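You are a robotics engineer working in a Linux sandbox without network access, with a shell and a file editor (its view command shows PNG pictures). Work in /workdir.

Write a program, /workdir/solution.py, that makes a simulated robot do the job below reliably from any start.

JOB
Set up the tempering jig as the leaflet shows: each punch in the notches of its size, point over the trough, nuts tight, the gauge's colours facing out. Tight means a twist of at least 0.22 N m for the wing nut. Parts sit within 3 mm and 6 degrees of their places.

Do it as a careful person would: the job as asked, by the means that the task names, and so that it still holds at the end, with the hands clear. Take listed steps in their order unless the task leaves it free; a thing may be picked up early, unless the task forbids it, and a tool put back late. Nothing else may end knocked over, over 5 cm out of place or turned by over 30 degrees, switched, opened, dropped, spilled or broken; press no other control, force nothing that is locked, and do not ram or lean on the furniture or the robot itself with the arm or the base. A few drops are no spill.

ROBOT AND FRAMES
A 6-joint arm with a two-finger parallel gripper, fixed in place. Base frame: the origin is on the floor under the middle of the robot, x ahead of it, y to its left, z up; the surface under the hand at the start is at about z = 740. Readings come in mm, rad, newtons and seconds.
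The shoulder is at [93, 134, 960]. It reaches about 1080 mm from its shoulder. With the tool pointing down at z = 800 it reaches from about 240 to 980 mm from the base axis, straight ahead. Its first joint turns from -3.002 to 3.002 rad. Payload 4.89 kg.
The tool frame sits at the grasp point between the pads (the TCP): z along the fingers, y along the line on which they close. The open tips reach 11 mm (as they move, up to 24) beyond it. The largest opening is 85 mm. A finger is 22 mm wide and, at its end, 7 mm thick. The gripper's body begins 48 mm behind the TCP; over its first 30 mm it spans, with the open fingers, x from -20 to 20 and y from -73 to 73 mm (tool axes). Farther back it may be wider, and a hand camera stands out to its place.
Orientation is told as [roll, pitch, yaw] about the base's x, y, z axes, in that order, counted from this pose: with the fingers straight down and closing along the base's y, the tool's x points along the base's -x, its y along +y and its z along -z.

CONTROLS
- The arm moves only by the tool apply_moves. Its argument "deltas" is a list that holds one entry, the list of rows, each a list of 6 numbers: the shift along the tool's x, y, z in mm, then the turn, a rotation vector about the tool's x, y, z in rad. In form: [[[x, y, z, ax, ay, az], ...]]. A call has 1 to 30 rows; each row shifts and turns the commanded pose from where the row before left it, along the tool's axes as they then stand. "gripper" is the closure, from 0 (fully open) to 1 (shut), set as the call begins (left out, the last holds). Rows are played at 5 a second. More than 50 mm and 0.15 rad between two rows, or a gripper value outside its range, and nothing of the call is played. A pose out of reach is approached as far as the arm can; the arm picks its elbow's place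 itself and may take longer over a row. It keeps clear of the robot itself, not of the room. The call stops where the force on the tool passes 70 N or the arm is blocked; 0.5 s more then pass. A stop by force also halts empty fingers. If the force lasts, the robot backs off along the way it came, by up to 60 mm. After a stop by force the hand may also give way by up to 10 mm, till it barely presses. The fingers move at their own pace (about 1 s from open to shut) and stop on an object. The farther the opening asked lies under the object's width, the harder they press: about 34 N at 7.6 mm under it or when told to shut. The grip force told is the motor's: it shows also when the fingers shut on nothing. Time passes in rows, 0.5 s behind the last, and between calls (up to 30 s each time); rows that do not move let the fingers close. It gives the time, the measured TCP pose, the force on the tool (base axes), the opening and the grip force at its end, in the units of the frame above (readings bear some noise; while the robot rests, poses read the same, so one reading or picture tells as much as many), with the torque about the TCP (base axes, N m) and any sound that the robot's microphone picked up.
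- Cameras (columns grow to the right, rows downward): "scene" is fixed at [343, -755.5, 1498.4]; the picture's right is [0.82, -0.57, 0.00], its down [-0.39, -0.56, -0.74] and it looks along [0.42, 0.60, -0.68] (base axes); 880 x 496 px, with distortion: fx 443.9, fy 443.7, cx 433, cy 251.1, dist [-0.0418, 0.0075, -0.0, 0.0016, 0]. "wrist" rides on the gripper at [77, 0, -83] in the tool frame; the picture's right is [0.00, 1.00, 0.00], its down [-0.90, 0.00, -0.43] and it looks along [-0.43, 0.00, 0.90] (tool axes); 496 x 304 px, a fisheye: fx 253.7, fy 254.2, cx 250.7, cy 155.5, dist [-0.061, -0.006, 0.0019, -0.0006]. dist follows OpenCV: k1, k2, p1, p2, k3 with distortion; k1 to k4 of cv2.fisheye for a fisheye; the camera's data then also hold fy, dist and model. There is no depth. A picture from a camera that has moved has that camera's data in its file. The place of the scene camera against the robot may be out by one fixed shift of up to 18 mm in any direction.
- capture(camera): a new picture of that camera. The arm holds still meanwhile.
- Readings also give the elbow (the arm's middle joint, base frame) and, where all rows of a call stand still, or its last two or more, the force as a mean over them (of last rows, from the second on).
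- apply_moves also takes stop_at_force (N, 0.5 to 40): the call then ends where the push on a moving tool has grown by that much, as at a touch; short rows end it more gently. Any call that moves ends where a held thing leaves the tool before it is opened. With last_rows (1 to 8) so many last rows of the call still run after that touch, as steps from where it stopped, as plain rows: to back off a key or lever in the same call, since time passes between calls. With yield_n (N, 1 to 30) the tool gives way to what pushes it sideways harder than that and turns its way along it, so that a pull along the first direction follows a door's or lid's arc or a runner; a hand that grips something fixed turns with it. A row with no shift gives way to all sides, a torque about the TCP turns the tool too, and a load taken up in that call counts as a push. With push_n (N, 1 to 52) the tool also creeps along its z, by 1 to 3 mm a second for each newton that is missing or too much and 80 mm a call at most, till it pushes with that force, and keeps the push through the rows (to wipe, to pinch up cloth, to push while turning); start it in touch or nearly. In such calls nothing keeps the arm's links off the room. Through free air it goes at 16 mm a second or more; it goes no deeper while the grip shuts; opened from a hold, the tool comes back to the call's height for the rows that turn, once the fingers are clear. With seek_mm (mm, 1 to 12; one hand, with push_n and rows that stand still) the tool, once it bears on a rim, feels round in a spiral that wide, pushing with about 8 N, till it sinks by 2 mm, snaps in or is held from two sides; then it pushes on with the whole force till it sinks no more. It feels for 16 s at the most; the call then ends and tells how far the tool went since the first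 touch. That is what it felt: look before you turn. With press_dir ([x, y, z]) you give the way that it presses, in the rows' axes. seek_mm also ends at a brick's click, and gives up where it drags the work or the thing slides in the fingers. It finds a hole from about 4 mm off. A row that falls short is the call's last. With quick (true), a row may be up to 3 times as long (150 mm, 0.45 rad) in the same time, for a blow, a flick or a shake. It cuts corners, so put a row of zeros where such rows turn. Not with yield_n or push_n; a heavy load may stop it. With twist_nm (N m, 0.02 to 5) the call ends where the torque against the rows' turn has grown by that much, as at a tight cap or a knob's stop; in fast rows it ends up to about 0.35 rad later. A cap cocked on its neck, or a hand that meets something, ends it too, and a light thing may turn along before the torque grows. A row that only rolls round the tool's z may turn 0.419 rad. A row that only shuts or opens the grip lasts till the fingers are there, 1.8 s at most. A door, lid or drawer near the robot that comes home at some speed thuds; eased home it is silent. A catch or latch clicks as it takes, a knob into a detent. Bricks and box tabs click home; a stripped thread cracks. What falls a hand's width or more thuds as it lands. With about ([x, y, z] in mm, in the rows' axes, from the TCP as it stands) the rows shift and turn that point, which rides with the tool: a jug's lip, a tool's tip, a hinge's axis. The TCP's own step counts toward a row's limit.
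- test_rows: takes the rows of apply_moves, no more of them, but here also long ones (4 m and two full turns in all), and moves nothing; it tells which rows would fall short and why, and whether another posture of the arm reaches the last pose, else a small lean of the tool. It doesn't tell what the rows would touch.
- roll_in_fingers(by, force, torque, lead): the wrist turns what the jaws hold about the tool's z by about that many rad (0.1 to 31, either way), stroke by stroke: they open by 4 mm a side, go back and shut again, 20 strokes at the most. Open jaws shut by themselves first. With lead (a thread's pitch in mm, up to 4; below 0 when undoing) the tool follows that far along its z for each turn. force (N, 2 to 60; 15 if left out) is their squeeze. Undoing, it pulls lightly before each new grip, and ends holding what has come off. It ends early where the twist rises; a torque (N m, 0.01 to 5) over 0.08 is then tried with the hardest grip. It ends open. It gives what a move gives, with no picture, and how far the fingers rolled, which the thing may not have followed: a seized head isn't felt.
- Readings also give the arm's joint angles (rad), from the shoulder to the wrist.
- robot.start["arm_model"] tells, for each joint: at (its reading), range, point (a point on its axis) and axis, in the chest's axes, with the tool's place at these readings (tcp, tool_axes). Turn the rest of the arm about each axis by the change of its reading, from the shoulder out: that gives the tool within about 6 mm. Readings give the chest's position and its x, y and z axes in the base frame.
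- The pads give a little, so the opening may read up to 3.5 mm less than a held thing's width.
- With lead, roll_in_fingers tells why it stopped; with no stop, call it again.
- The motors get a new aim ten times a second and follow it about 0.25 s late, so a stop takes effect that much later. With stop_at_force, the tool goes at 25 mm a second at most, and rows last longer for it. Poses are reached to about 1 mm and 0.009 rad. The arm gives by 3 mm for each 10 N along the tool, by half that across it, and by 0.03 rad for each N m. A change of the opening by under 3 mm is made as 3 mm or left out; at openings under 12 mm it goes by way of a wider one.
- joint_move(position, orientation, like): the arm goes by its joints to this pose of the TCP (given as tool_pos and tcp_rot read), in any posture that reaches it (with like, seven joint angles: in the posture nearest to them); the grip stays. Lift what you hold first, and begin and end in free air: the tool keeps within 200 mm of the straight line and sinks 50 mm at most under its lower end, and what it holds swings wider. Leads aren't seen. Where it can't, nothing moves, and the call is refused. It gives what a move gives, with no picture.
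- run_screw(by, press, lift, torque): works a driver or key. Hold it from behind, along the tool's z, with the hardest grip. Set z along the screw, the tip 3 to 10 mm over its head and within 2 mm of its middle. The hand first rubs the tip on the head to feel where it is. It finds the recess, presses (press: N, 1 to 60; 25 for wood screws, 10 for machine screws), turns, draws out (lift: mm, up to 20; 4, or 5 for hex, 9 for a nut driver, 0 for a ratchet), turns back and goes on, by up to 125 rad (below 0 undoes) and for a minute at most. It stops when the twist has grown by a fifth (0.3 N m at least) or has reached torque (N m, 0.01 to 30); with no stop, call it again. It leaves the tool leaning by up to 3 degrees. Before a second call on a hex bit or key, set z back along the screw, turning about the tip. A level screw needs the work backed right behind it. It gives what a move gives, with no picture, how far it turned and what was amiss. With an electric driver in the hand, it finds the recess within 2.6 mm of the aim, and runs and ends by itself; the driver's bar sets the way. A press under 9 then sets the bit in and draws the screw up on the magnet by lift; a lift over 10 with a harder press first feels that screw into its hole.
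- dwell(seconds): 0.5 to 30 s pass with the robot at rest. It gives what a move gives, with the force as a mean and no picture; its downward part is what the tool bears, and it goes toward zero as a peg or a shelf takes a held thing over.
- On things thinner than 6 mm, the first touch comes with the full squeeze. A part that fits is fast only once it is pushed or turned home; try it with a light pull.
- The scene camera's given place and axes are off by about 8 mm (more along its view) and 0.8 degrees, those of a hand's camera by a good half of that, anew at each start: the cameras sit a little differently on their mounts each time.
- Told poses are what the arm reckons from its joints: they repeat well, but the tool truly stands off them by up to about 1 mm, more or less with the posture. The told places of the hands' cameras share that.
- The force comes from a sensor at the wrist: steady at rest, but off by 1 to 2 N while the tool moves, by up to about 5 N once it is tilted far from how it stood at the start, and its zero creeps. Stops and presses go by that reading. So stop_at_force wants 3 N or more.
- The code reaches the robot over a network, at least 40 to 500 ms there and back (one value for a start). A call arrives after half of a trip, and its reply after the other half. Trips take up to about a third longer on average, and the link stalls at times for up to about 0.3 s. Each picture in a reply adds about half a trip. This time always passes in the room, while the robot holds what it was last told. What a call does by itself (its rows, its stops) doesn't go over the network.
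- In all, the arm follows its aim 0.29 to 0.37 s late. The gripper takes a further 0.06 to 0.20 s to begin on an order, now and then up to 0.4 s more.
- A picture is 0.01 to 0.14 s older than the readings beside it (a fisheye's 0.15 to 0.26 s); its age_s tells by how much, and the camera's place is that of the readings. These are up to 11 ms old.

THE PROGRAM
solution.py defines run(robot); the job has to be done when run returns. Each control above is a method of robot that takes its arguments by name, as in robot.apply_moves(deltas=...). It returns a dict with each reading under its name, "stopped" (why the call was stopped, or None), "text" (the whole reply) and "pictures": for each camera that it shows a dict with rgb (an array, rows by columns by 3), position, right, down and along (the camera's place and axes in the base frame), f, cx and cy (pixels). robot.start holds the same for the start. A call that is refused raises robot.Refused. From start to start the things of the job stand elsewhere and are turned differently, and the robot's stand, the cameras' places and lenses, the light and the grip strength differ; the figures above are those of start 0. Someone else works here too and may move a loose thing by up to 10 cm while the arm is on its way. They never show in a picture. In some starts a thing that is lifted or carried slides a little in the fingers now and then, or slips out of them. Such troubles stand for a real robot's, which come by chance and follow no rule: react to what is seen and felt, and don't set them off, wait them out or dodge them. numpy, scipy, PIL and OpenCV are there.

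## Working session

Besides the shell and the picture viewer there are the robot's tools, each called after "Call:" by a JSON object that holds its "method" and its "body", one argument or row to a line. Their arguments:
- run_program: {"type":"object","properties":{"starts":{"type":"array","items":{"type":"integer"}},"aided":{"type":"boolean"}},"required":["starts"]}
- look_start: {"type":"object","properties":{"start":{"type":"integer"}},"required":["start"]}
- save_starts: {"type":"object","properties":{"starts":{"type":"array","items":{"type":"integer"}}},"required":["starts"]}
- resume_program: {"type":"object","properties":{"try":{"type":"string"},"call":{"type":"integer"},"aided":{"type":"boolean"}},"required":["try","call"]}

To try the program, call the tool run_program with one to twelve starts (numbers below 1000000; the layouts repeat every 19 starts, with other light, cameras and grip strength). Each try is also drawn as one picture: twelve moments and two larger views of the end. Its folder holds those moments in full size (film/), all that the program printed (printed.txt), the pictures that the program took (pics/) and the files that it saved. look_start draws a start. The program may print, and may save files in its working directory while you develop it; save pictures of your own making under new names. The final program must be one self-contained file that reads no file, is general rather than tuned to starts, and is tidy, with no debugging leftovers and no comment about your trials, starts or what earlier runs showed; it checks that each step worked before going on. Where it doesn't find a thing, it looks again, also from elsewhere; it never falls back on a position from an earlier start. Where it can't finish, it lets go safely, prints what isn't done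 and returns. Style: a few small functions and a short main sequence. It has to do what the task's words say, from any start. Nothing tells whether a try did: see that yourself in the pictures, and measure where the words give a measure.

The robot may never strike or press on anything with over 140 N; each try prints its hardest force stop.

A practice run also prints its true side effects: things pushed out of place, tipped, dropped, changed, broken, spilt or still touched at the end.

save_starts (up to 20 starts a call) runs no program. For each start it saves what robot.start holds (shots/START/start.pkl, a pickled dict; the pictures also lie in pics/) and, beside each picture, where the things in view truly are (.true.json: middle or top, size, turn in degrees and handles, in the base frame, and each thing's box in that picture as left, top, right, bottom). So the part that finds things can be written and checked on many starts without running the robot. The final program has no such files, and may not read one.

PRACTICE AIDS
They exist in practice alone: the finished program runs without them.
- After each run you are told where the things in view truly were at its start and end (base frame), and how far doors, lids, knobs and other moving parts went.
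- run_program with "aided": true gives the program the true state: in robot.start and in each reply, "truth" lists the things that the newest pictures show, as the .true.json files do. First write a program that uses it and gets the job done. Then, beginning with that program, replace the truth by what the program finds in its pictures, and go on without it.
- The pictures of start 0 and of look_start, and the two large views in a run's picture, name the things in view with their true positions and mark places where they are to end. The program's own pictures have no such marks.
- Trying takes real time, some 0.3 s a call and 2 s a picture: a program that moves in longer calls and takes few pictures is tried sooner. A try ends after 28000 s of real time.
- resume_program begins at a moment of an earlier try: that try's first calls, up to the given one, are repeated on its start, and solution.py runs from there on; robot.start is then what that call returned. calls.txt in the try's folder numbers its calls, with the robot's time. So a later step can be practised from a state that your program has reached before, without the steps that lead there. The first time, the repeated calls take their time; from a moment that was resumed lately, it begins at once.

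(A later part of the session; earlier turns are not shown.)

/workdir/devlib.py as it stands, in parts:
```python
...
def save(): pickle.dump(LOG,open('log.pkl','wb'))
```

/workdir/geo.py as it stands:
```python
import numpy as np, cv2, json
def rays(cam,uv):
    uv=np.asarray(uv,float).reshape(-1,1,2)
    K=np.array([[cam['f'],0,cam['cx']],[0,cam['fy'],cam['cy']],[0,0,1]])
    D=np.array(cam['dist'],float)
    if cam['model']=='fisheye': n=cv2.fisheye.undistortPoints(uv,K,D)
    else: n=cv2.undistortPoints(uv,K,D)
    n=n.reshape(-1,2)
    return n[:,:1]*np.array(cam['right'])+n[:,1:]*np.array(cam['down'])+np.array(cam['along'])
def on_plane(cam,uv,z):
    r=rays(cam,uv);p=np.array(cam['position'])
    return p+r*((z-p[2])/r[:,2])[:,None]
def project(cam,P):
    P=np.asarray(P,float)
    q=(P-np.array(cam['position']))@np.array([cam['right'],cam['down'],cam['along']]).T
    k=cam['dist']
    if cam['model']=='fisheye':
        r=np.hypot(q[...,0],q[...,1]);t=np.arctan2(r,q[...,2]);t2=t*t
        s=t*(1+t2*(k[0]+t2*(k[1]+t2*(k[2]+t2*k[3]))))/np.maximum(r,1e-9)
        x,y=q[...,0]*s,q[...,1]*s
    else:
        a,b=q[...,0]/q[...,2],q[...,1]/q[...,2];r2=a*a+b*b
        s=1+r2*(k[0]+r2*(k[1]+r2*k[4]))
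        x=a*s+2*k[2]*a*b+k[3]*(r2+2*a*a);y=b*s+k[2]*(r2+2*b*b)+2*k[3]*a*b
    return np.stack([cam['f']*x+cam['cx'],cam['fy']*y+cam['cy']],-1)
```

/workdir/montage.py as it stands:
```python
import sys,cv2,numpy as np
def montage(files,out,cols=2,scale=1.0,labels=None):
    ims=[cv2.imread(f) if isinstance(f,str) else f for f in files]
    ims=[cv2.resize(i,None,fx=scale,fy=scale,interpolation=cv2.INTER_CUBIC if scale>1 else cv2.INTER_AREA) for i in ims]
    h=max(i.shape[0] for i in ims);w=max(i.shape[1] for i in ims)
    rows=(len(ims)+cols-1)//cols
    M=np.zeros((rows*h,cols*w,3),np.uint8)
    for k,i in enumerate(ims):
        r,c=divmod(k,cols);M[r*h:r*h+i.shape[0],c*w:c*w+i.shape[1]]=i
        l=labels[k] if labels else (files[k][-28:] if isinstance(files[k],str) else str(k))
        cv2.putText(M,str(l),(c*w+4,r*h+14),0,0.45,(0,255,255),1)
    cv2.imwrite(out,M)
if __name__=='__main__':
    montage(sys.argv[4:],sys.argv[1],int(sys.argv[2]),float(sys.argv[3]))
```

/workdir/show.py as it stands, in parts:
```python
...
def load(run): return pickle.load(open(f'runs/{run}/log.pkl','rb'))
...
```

View /workdir/tmp/a.png

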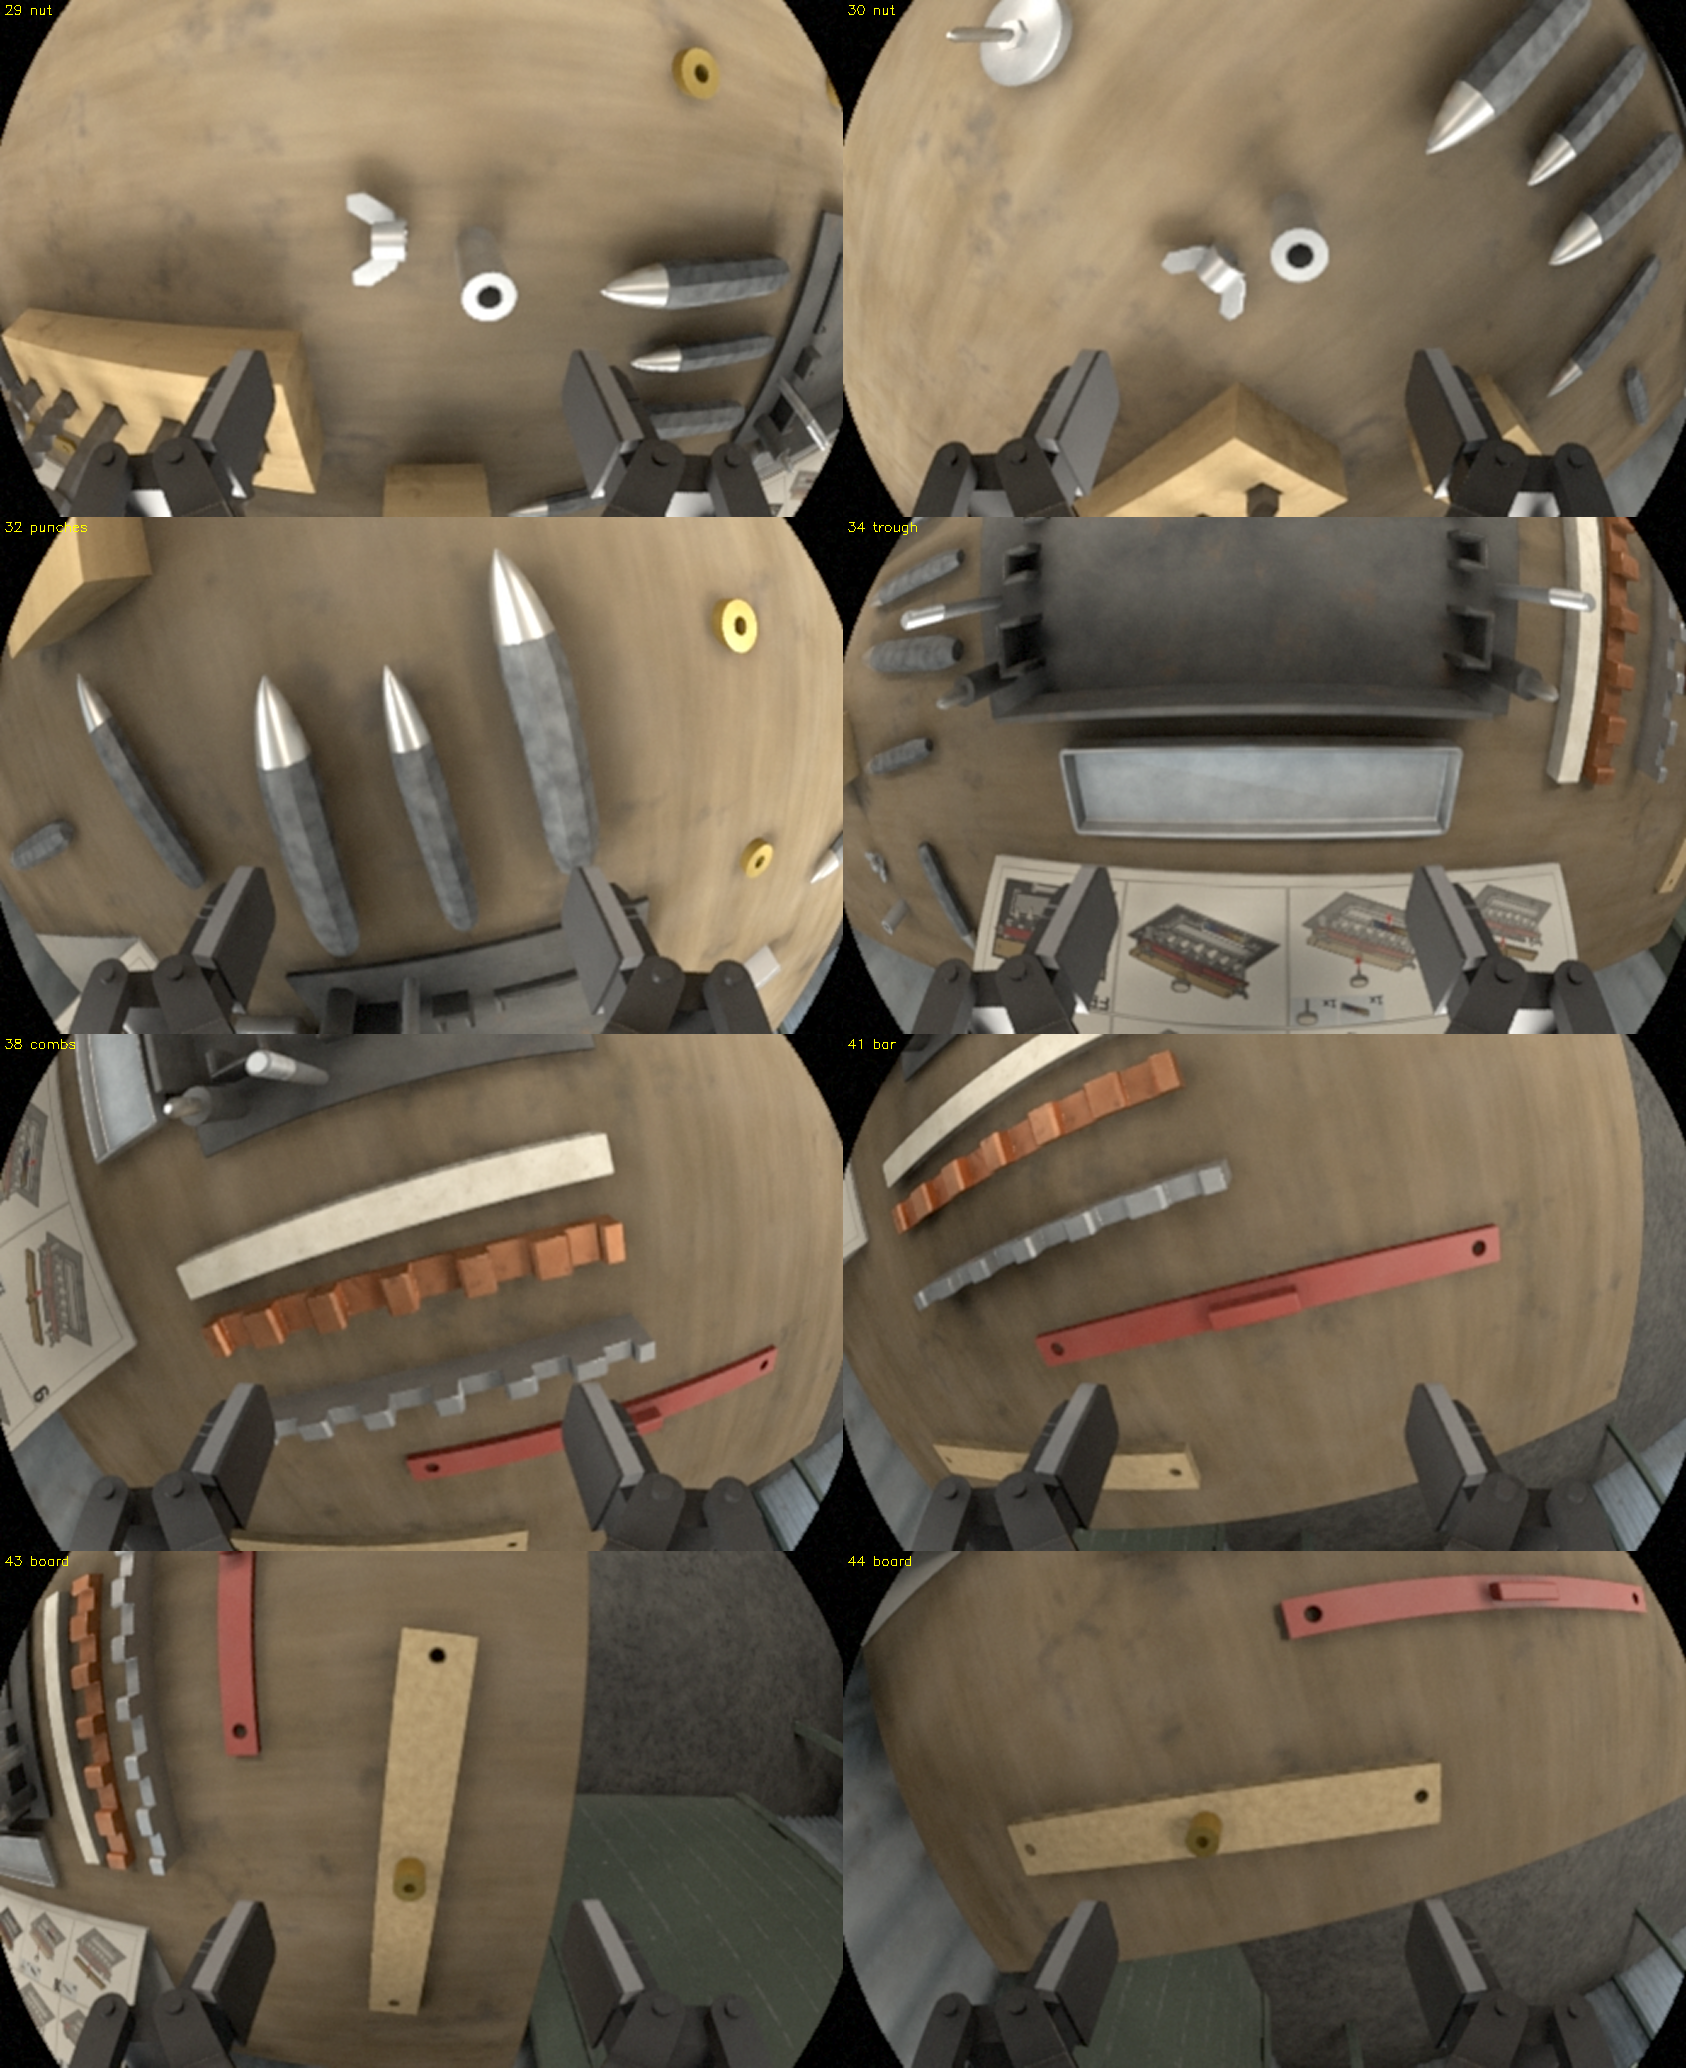

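View /workdir/tmp/b.png

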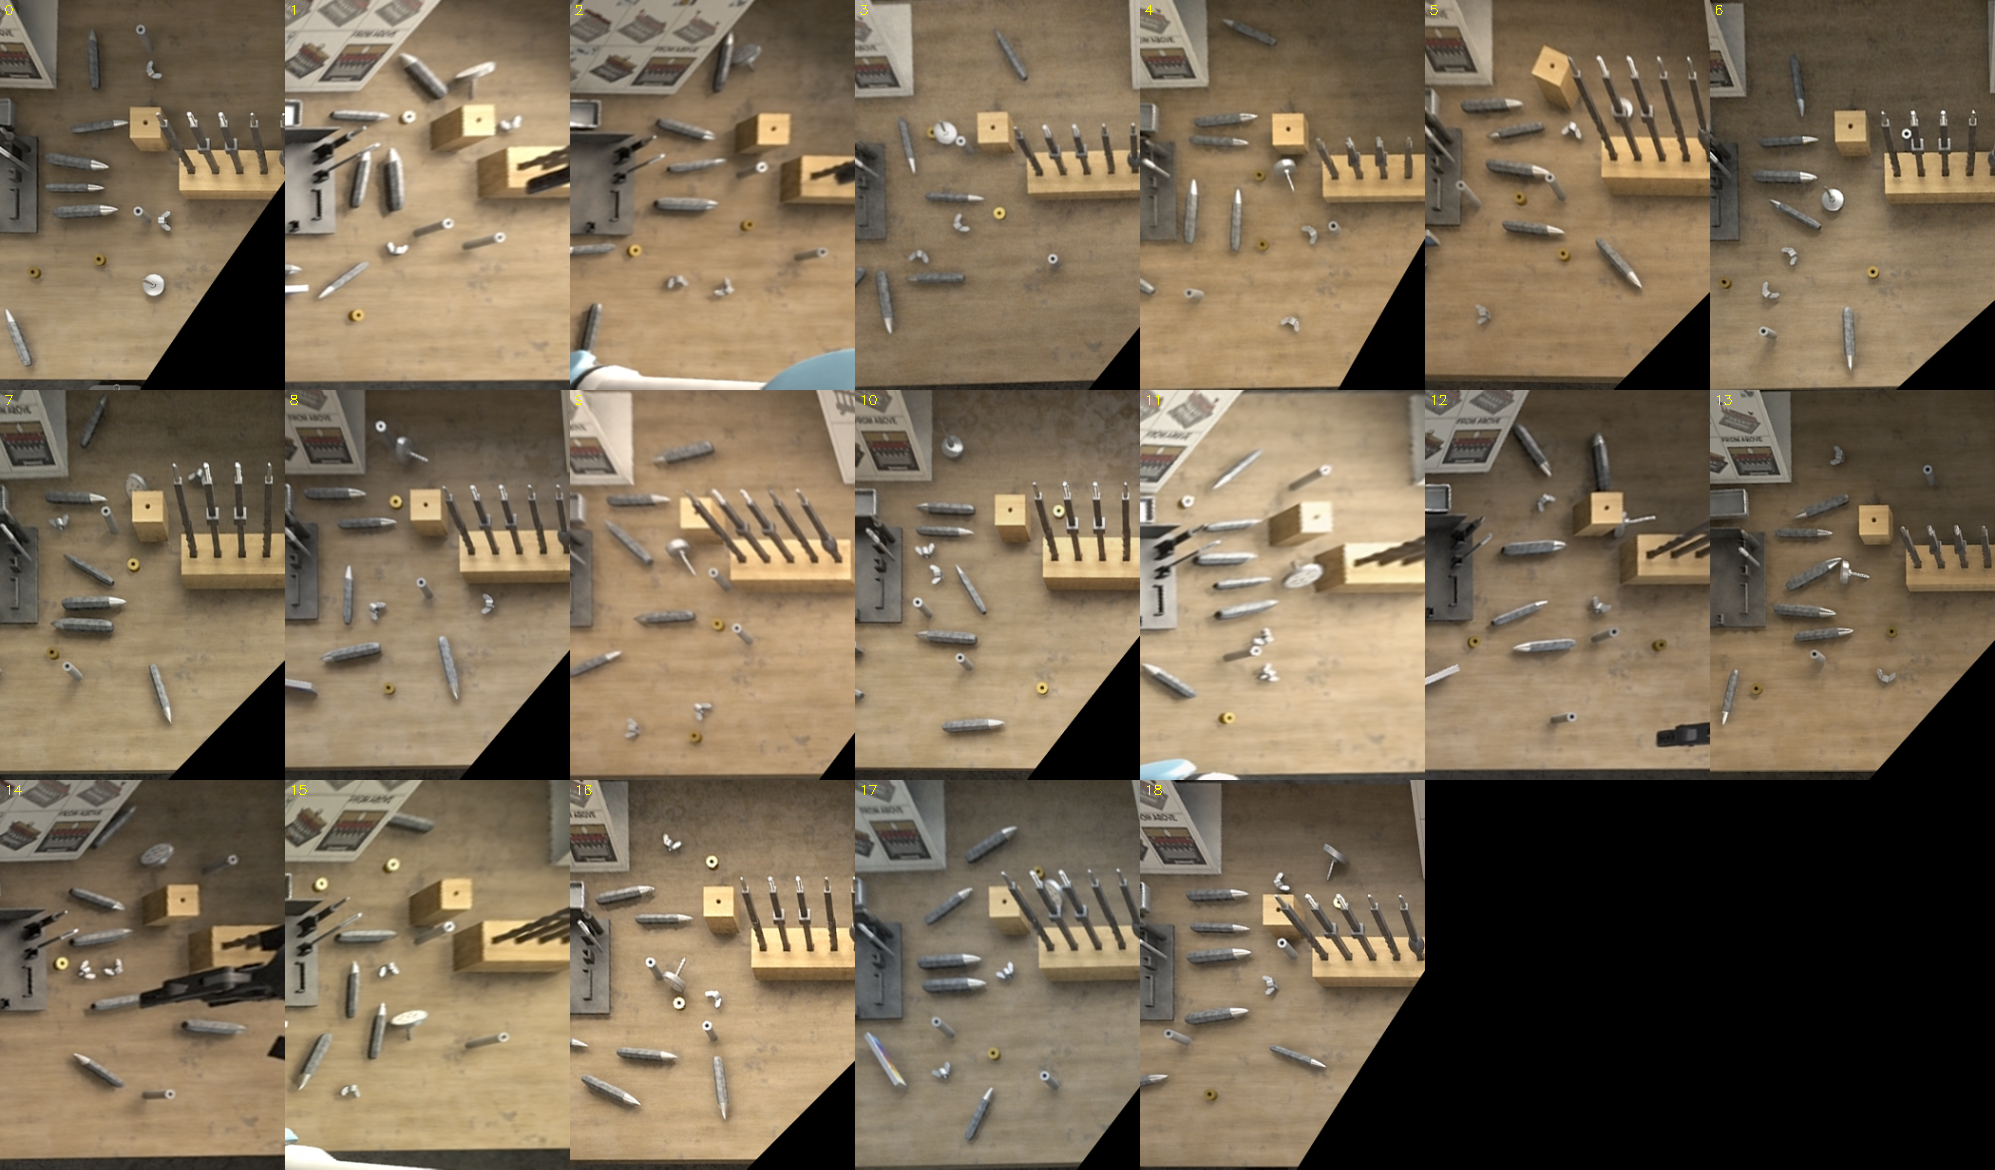

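```bash
cd /workdir; cat > ba.py <<'E'
import pickle,sys,cv2,numpy as np
from geo import *
from scipy.spatial.transform import Rotation as Rot
from scipy.optimize import least_squares
np.set_printoptions(suppress=True,linewidth=160,precision=3)
def corrected(c,x):
    A=np.array([c['right'],c['down'],c['along']]).T
    u,_,vt=np.linalg.svd(A);A=u@vt
    d=dict(c);d['position']=np.array(c['position'])+A@x[:3]
    B=A@Rot.from_rotvec(x[3:6]/1000).as_matrix()
    d['right'],d['down'],d['along']=B.T
    return d
def fmask():
    m=np.zeros((304,496),np.uint8);cv2.circle(m,(250,155),242,255,-1)
    for s in (0,1):
        P=np.array([(140,198),(162,198),(170,235),(152,304),(30,304),(50,255),(100,245),(118,210)])
        if s:P[:,0]=492-P[:,0]
        cv2.fillPoly(m,[P],0)
    return m
if __name__=='__main__':
    L=pickle.load(open(f'runs/{sys.argv[1]}/log.pkl','rb'));m=fmask()
    sift=cv2.SIFT_create(contrastThreshold=0.008)
    F=[]
    for l in L:
        c=l['pic'];g=cv2.cvtColor(c['rgb'],cv2.COLOR_RGB2GRAY)
        # ortho view of the table plane
        p=np.array(c['position']);h=p[2]-742;s=h/254*0.8
        X,Y=np.meshgrid(p[0]+s*np.arange(-400,400),p[1]-s*np.arange(-400,400))
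        uv=project(c,np.stack([X,Y,X*0+742],-1)).astype(np.float32)
        o=cv2.remap(g,uv[...,0],uv[...,1],cv2.INTER_CUBIC);mm=cv2.erode(cv2.remap(m,uv[...,0],uv[...,1],cv2.INTER_NEAREST),np.ones((9,9)))
        k,d=sift.detectAndCompute(o,mm)
        xy=np.array([q.pt for q in k]);W=np.stack([p[0]+s*(xy[:,0]-400-0.25),p[1]-s*(xy[:,1]-400-0.25),xy[:,0]*0+742],-1)
        F.append((W,d,project(c,W),np.array([q.size for q in k])))
    M=[];bf=cv2.BFMatcher()
    for i in range(len(L)):
        for j in range(i):
            if np.linalg.norm(L[i]['pic']['position']-L[j]['pic']['position'])>260: continue
            g=[a for a,b in bf.knnMatch(F[i][1],F[j][1],k=2) if a.distance<0.7*b.distance and np.linalg.norm(F[i][0][a.queryIdx]-F[j][0][a.trainIdx])<14]
            if len(g)>5: M.append((i,j,F[i][2][[a.queryIdx for a in g]],F[j][2][[a.trainIdx for a in g]]))
    print(len(M),sum(len(x[2]) for x in M))
    N=[(i,j,rays({**L[i]['pic'],'right':[1,0,0],'down':[0,1,0],'along':[0,0,1]},a),rays({**L[j]['pic'],'right':[1,0,0],'down':[0,1,0],'along':[0,0,1]},b)) for i,j,a,b in M]
    def res(x):
        C=[corrected(l['pic'],x) for l in L];out=[]
        for i,j,a,b in N:
            W=[]
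            for c,r in((C[i],a),(C[j],b)):
                r=r@np.array([c['right'],c['down'],c['along']]);W.append(c['position']+r*((740-c['position'][2])/r[:,2])[:,None])
            ok=~((abs(W[0][:,0]-695)<110)&(abs(W[0][:,1]+55)<160)) if False else 1
            out.append((W[0]-W[1])[:,:2])
        return np.concatenate(out).ravel()
    r=least_squares(res,np.zeros(6),loss='cauchy',f_scale=0.7);print(r.x,np.median(abs(r.fun)),np.median(abs(res(np.zeros(6)))))
    np.save(f'runs/{sys.argv[1]}/cal.npy',r.x)
E
time python3 ba.py 005_start0
```

```text
193 3480
[ 2.65  -2.398  3.765  2.67   3.564  4.397] 1.129047695919212 4.890954237729829
real	0m7.403s
user	0m9.721s
sys	0m0.672s
```

```bash
cd /workdir; cat > ortho.py <<'E'
import pickle,sys,cv2,numpy as np
from geo import *
from ba import corrected,fmask
from montage import montage
def ortho(c,ctr,z,hx,hy,s,g=1.5,grid=10,gain=1.0):
    X,Y=np.meshgrid(ctr[0]+np.arange(hx,-hx,-1/s),ctr[1]+np.arange(hy,-hy,-1/s),indexing='ij')
    uv=project(c,np.stack([X,Y,X*0+z],-1)).astype(np.float32)
    o=cv2.remap(cv2.cvtColor(c['rgb'],cv2.COLOR_RGB2BGR),uv[...,0],uv[...,1],cv2.INTER_CUBIC)
    o=np.clip(gain*255*(o/255.)**(1/g),0,255).astype(np.uint8)
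    for a in range(-(hx//grid)*grid,hx,grid):
        r=int((hx-a)*s);cv2.line(o,(0,r),(8,r),(0,255,0));cv2.putText(o,str(a),(10,r+4),0,0.35,(0,255,0))
        for b in range(-(hy//grid)*grid,hy,grid): o[min(r,o.shape[0]-1),min(int((hy-b)*s),o.shape[1]-1)]=(0,255,0)
    for b in range(-(hy//grid)*grid,hy,grid):
        q=int((hy-b)*s);cv2.line(o,(q,o.shape[0]-8),(q,o.shape[0]),(0,255,0));cv2.putText(o,str(b),(q-10,o.shape[0]-12),0,0.35,(0,255,0))
    return o
E
python3 - <<'E'
from ortho import *
L=pickle.load(open('runs/005_start0/log.pkl','rb'));x=np.load('runs/005_start0/cal.npy')
C=[corrected(l['pic'],x) for l in L]
montage([ortho(C[i],(695,-55+110),745,110,60,4,gain=1.5) for i in (5,8,9,10)],'tmp/a.png',4)
E
```

```text
(no output)
```

View /workdir/tmp/a.png

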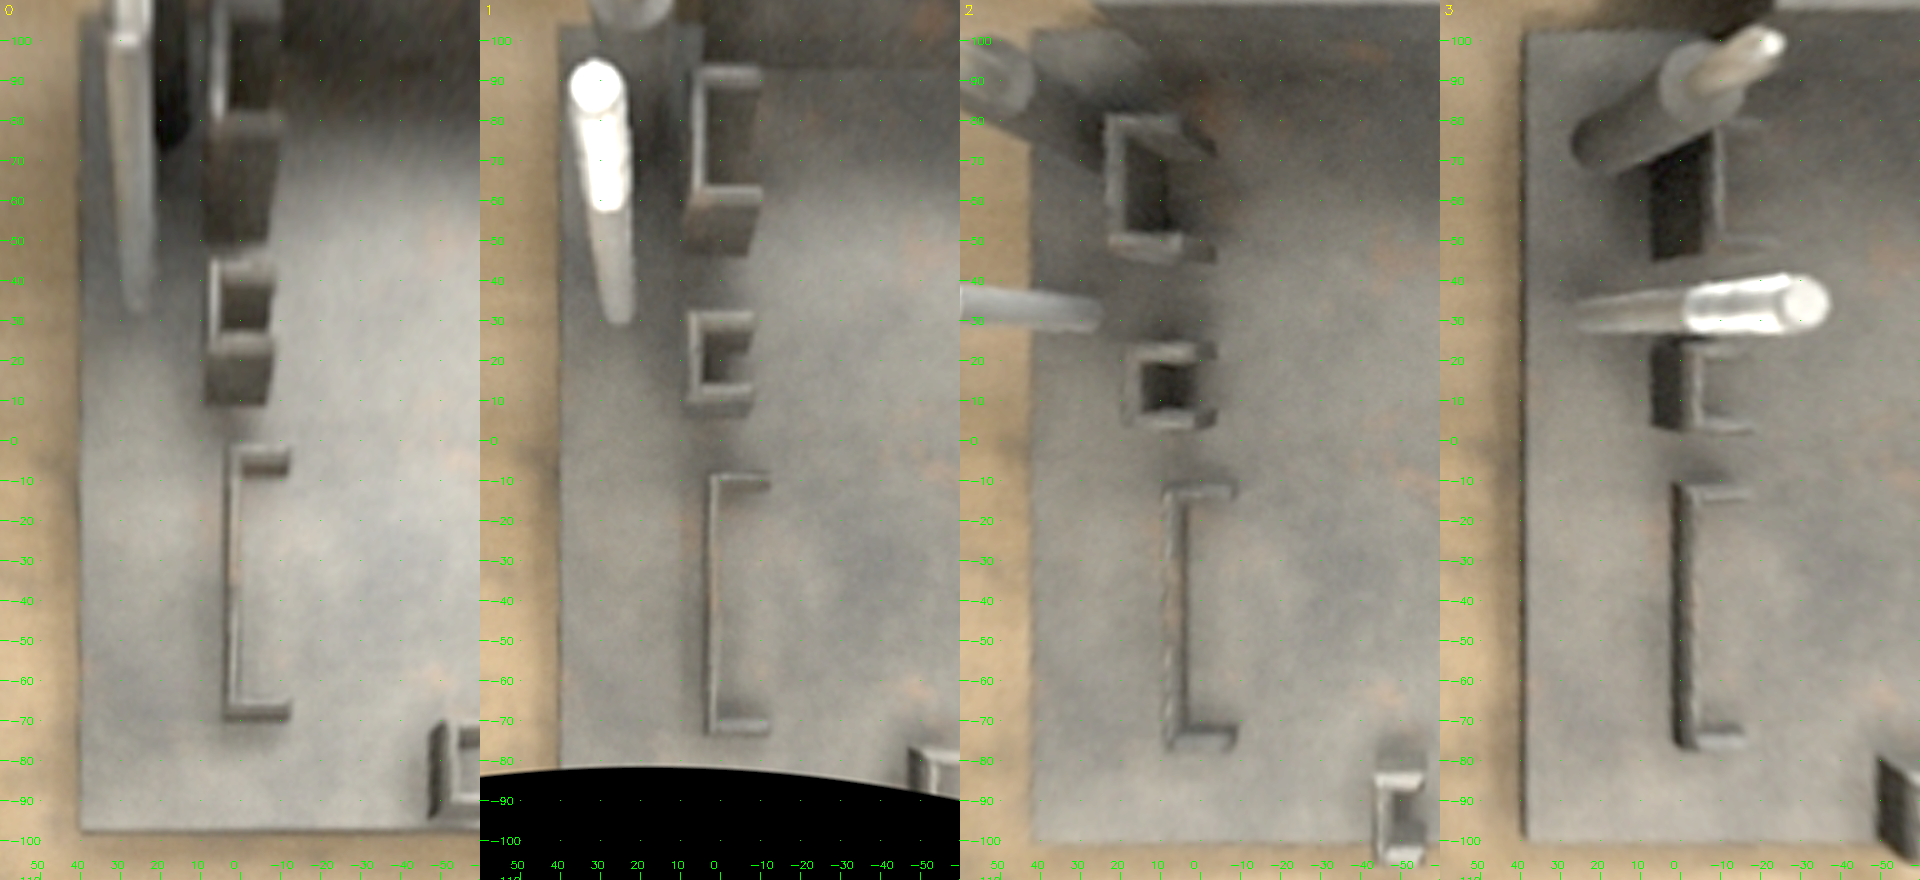

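```bash
mkdir -p /workdir/src; cd /workdir; cat > vis0.py <<'E'
"""modelling-time fitter"""
import numpy as np, cv2, pickle
from scipy.spatial.transform import Rotation as Rot
from geo import project
from ba import corrected,fmask
from montage import montage
np.set_printoptions(suppress=True,linewidth=170,precision=2)
def unit(v): return v/np.maximum(np.linalg.norm(v,axis=-1,keepdims=True),1e-9)
def ring(r,z,n=20,x=0,y=0,ph=0.5):
    a=(np.arange(n)+ph)*2*np.pi/n
    return np.c_[x+r*np.cos(a),y+r*np.sin(a),np.full(n,float(z))]
def rect(x0,x1,y0,y1,z): return np.array([[x0,y0,z],[x1,y0,z],[x1,y1,z],[x0,y1,z]],float)
def box(x0,x1,y0,y1,z0,z1): return np.array([rect(x0,x1,y0,y1,z0),rect(x0,x1,y0,y1,z1)])
def lathe(prof,n=20,x=0,y=0): return np.array([ring(r,z,n,x,y) for r,z in prof])
def loft_edges(V):
    m,n,_=V.shape;W=np.roll(V,-1,1);c=V.mean((0,1))
    side=unit(np.cross(W[1:]-V[:-1],V[1:]-W[:-1]));side*=np.sign(((V[1:]+W[:-1])/2-c)[...,None,:]@side[...,None])[...,0]
    caps=[unit(np.cross(V[k]-V[k].mean(0),W[k]-V[k].mean(0)).sum(0)) for k in (0,-1)]
    caps=[q*np.sign(q@(V[k].mean(0)-c)) for q,k in zip(caps,(0,-1))]
    N=np.concatenate([np.tile(caps[0],(1,n,1)),side,np.tile(caps[1],(1,n,1))])
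    E=np.concatenate([np.stack([V,W,N[:-1],N[1:]],2).reshape(-1,4,3),np.stack([V[:-1],V[1:],side,np.roll(side,1,1)],2).reshape(-1,4,3)])
    nn=np.r_[side.reshape(-1,3),caps];pp=np.r_[V[:-1].reshape(-1,3),[V[0,0],V[-1,0]]]
    return E,np.c_[nn,(nn*pp).sum(1)]
class Shape:
    def __init__(s,solids,marks=(),step=2.5,like=None):
        EP=[loft_edges(np.asarray(V,float)) for V in solids]
        s.planes=np.concatenate([p for _,p in EP]);s.first=np.cumsum([0]+[len(p) for _,p in EP[:-1]])
        E=[e for e,_ in EP];tag=[np.full(len(e),i) for i,e in enumerate(E)]
        for M,nrm in marks:
            E.append(np.stack([M,np.roll(M,-1,0),np.tile(nrm,(len(M),1)),-np.tile(nrm,(len(M),1))],1));tag.append(np.full(len(M),-1))
        E=np.concatenate(E);tag=np.concatenate(tag)
        if like is None:
            k=np.maximum(1,np.round(np.linalg.norm(E[:,1]-E[:,0],axis=1)/step)).astype(int)
            s.e=np.repeat(np.arange(len(E)),k);s.f=np.concatenate([(np.arange(j)+.5)/j for j in k])
            P=E[s.e,0]+s.f[:,None]*(E[s.e,1]-E[s.e,0]);a,b=E[s.e,2]*.3,E[s.e,3]*.3
            seam=(s.inside(P+a-b)|s.inside(P-a+b))&~s.inside(P+a+b)&(np.abs((a*b).sum(1))<0.03)
            s.e,s.f=s.e[~seam],s.f[~seam]
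        else: s.e,s.f=like.e,like.f
        E=E[s.e];s.tag=tag[s.e]
        s.P=E[:,0]+s.f[:,None]*(E[:,1]-E[:,0]);s.T=unit(E[:,1]-E[:,0]);s.A,s.B=E[:,2],E[:,3];s.sharp=(s.A*s.B).sum(1)<0.8
    def inside(s,P):
        return (np.maximum.reduceat(P@s.planes[:,:3].T-s.planes[:,3],s.first,1)<0).any(1)
    def hides(s,P,eye):
        d=unit(eye-P)@s.planes[:,:3].T;h=s.planes[:,3]-0.25-P@s.planes[:,:3].T
        t=h/np.where(abs(d)<1e-9,1e-9,d)
        lo=np.maximum.reduceat(np.where(d<=-1e-9,t,-1e9),s.first,1);hi=np.minimum.reduceat(np.where(d>-1e-9,t,1e9),s.first,1)
        return ((lo<hi)&(hi>0)).any(1)
    def seen(s,eye):
        v=eye-s.P;a=(v*s.A).sum(1)>0;b=(v*s.B).sum(1)>0
        i=np.flatnonzero((a!=b)|(a&b&s.sharp))
        return i[~s.hides(s.P[i],eye)]
def pose(x,y,z,yaw=0,pitch=0,roll=0):
    T=np.eye(4);T[:3,:3]=Rot.from_euler('xyz',[roll,pitch,yaw]).as_matrix();T[:3,3]=x,y,z;return T
def tf(T,P): return P@T[:3,:3].T+T[:3,3]
def prep(c):
    if 'img' not in c: c['img']=cv2.GaussianBlur(np.sqrt(c['rgb'].astype(np.float32)/255),(0,0),0.6)
    return c['img']
MASK=fmask()
def measure(c,S,T,R,sig,occ=(),maxd=1e9):
    eye=np.array(c['position']);i=S.seen(tf(np.linalg.inv(T),eye))
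    W=tf(T,S.P[i]);uv=project(c,W);t=unit(project(c,tf(T,S.P[i]+.5*S.T[i]))-uv);n=np.c_[-t[:,1],t[:,0]]
    ok=(uv[:,0]>3)&(uv[:,0]<492)&(uv[:,1]>3)&(uv[:,1]<300)&(np.linalg.norm(W-eye,axis=1)<maxd)
    ok[ok]=c.get('mask',MASK)[uv[ok,1].astype(int),uv[ok,0].astype(int)]>0
    for So,To in occ:
        Ti=np.linalg.inv(To);ok&=~So.hides(tf(Ti,W),tf(Ti,eye))
    i,uv,t,n=i[ok],uv[ok],t[ok],n[ok]
    if not len(i): return i,uv,n,np.zeros(0)
    s=np.arange(-R-1,R+1.01,.5);prof=0
    for k in(-1.2,0,1.2):
        m=(uv[:,None]+s[None,:,None]*n[:,None]+k*t[:,None]).astype(np.float32)
        prof=prof+cv2.remap(prep(c),m[...,0],m[...,1],cv2.INTER_CUBIC,borderMode=cv2.BORDER_REPLICATE)/3
    g=np.linalg.norm(prof[:,2:]-prof[:,:-2],axis=2);s=s[1:-1]
    pk=(g[:,1:-1]>=g[:,2:])&(g[:,1:-1]>g[:,:-2])
    sc=pk*np.minimum(g[:,1:-1],0.08)**.5*np.exp(-.5*(s[1:-1]/sig)**2);j=sc.argmax(1)+1;r=np.arange(len(j))
    a,b,d=g[r,j-1],g[r,j],g[r,j+1];off=s[j]+.25*np.clip((a-d)/np.minimum(a-2*b+d,-1e-6),-2,2)
    w=np.clip((b-.012)/.04,0,1)*(sc.max(1)>0)
    return i,uv+off[:,None]*n,n,w
def fit(build,x0,sig,cams,sched=((6,4),(4,2.5),(3,1.5),(2,1),(2,1),(2,1)),maxd=1e9,verbose=True):
    """build(x, like) -> (list of (Shape,T), list of camera dicts); sig: prior widths"""
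    x0=np.array(x0,float);x=x0.copy();sig=np.array(sig,float);free=np.flatnonzero(sig>0)
    for R,sg in sched:
        O,C=build(x,None)
        M=[[measure(c,S,T,R,sg,[o for o in O if o[0] is not S],maxd) for S,T in O] for c in C]
        def res(x):
            O2,C2=build(x,[o[0] for o in O])
            return np.concatenate([((project(c,tf(T,S.P[m[0]]))-m[1])*m[2]).sum(1) for c,mm in zip(C2,M) for (S,T),m in zip(O2,mm)])
        w0=np.concatenate([m[3] for mm in M for m in mm]);r=res(x);J=[]
        for k in free:
            y=x.copy();h=min(sig[k]*.01,.02);y[k]+=h;J.append((res(y)-r)/h)
        J=np.array(J).T;dx=np.zeros(len(free))
        for _ in range(6):
            w=w0/(1+((r+J@dx)/(.5*sg))**2)/sg**2
            H=J.T@(J*w[:,None])+np.diag(1/sig[free]**2)
            dx=-np.linalg.solve(H,J.T@(w*r)+(x-x0)[free]/sig[free]**2)
        x[free]+=dx
        if verbose: print('n',len(r),'inl',round(float((w0*(abs(r)<1)).sum()/len(r)),3),'med',round(float(np.median(abs(r[w0>.5]))),3))
    sd=np.zeros(len(x));sd[free]=np.sqrt(np.diag(np.linalg.inv(H)))
    return x,sd
def overlay(c,O,k=4,crop=None,g=1.5,gain=1):
    im=cv2.resize(cv2.cvtColor(c['rgb'],cv2.COLOR_RGB2BGR),None,fx=k,fy=k,interpolation=cv2.INTER_CUBIC)
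    im=np.clip(gain*255*(im/255.)**(1/g),0,255).astype(np.uint8);U=[]
    for S,T in O:
        i=S.seen(tf(np.linalg.inv(T),np.array(c['position'])));uv=project(c,tf(T,S.P[i]));U.append(uv)
        for p in uv:
            if abs(p).max()<2000: cv2.circle(im,tuple(np.round(((p+.5)*k-.5)*16).astype(int)),12,(0,255,0),-1,cv2.LINE_AA,4)
    if crop is not None:
        ctr=project(c,np.array(crop[0],float));M=np.float32([[1,0,crop[1]/2-ctr[0]*k],[0,1,crop[2]/2-ctr[1]*k]])
        im=cv2.warpAffine(im,M,(crop[1],crop[2]))
    return im
E
cat > fitjig.py <<'E'
from vis0 import *
L=pickle.load(open('runs/005_start0/log.pkl','rb'));cal=np.load('runs/005_start0/cal.npy')
for l in L: prep(l['pic'])
par=dict(t=5,L=100,W=150,
 tx=-43,tw=28.5,ty=111.5,tl=13,th=11,tt=3,
 sx=14,sw=6.5,sy=116,sl=13,sh=22,st=3,
 cx=60,cw=11,cy=116,cl=13,ch=30,ct=3,
 gx=-86,gw=7,gy=61,gl=8,gh=17,gt=3,
 wx=92,wt=5,wy=116,wh=50,
 bx=32,by=136,br=3.5,bh=89,bz=62,bR=4,
 px=74,py=130,pr=7,ph=55,qr=3,qh=75)
def pocket(x,w,y,l,h,t,z,s):
    ys=lambda a,b: sorted((s*a,s*b))
    return [box(x-w-t,x+w+t,*ys(y,y+t),z,h),box(x-w-t,x-w,*ys(y-l,y),z,h),box(x+w,x+w+t,*ys(y-l,y),z,h)]
def jig(p,like=None):
    S=[box(-p['L'],p['L'],-p['W'],p['W'],0,p['t']),box(p['wx'],p['wx']+p['wt'],-p['wy'],p['wy'],p['t'],p['wh'])]
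    for s in(-1,1):
        for k in 'tscg': S+=pocket(*[p[k+q] for q in 'xwylht'],p['t'],s)
        S+=[lathe([(p['br'],p['t']),(p['br'],p['bz'])],16,p['bx'],s*p['by']),lathe([(p['bR'],p['bz']),(p['bR'],p['bh']-2),(p['bR']-1,p['bh'])],16,p['bx'],s*p['by']),
            lathe([(p['pr'],p['t']),(p['pr'],p['ph'])],16,p['px'],s*p['py']),lathe([(p['qr'],p['ph']),(p['qr'],p['qh']-4),(p['qr']-1.5,p['qh'])],16,p['px'],s*p['py'])]
    return Shape(S,like=like)
idx=list(range(17))+[17,18,19,20,34,35,36,38]
keys=list(par)
def build(x,like):
    S=jig(dict(zip(keys,x[9:9+len(keys)])),like and like[0]);e=x[9+len(keys):].reshape(-1,6)
    return [(S,pose(x[6],x[7],740,x[8]/1000))],[corrected(L[i]['pic'],x[:6]+d) for i,d in zip(idx,e)]
if __name__=='__main__':
    x=np.r_[cal,695,-55,0,list(par.values()),np.zeros(6*len(idx))];sig=np.zeros(len(x));sig[:9]=5
    x,sd=fit(build,x,sig,None,maxd=400);print(x[:9])
    np.save('tmp/jigx.npy',x)
    O,C=build(x,None)
    montage([overlay(C[i],O,4,((725,65,765),900,800),gain=1.4) for i in (8,9,10,5)],'tmp/a.png',2)
E
time python3 fitjig.py
```

```text
n 28931 inl 0.363 med 1.165
n 28694 inl 0.414 med 0.983
n 28605 inl 0.431 med 0.886
n 28684 inl 0.451 med 0.79
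n 28640 inl 0.469 med 0.735
n 28609 inl 0.474 med 0.708
[  2.16  -3.91   6.     3.77   5.69   4.53 694.57 -54.74   0.42]
real	0m3.844s
user	0m6.323s
sys	0m0.640s
```

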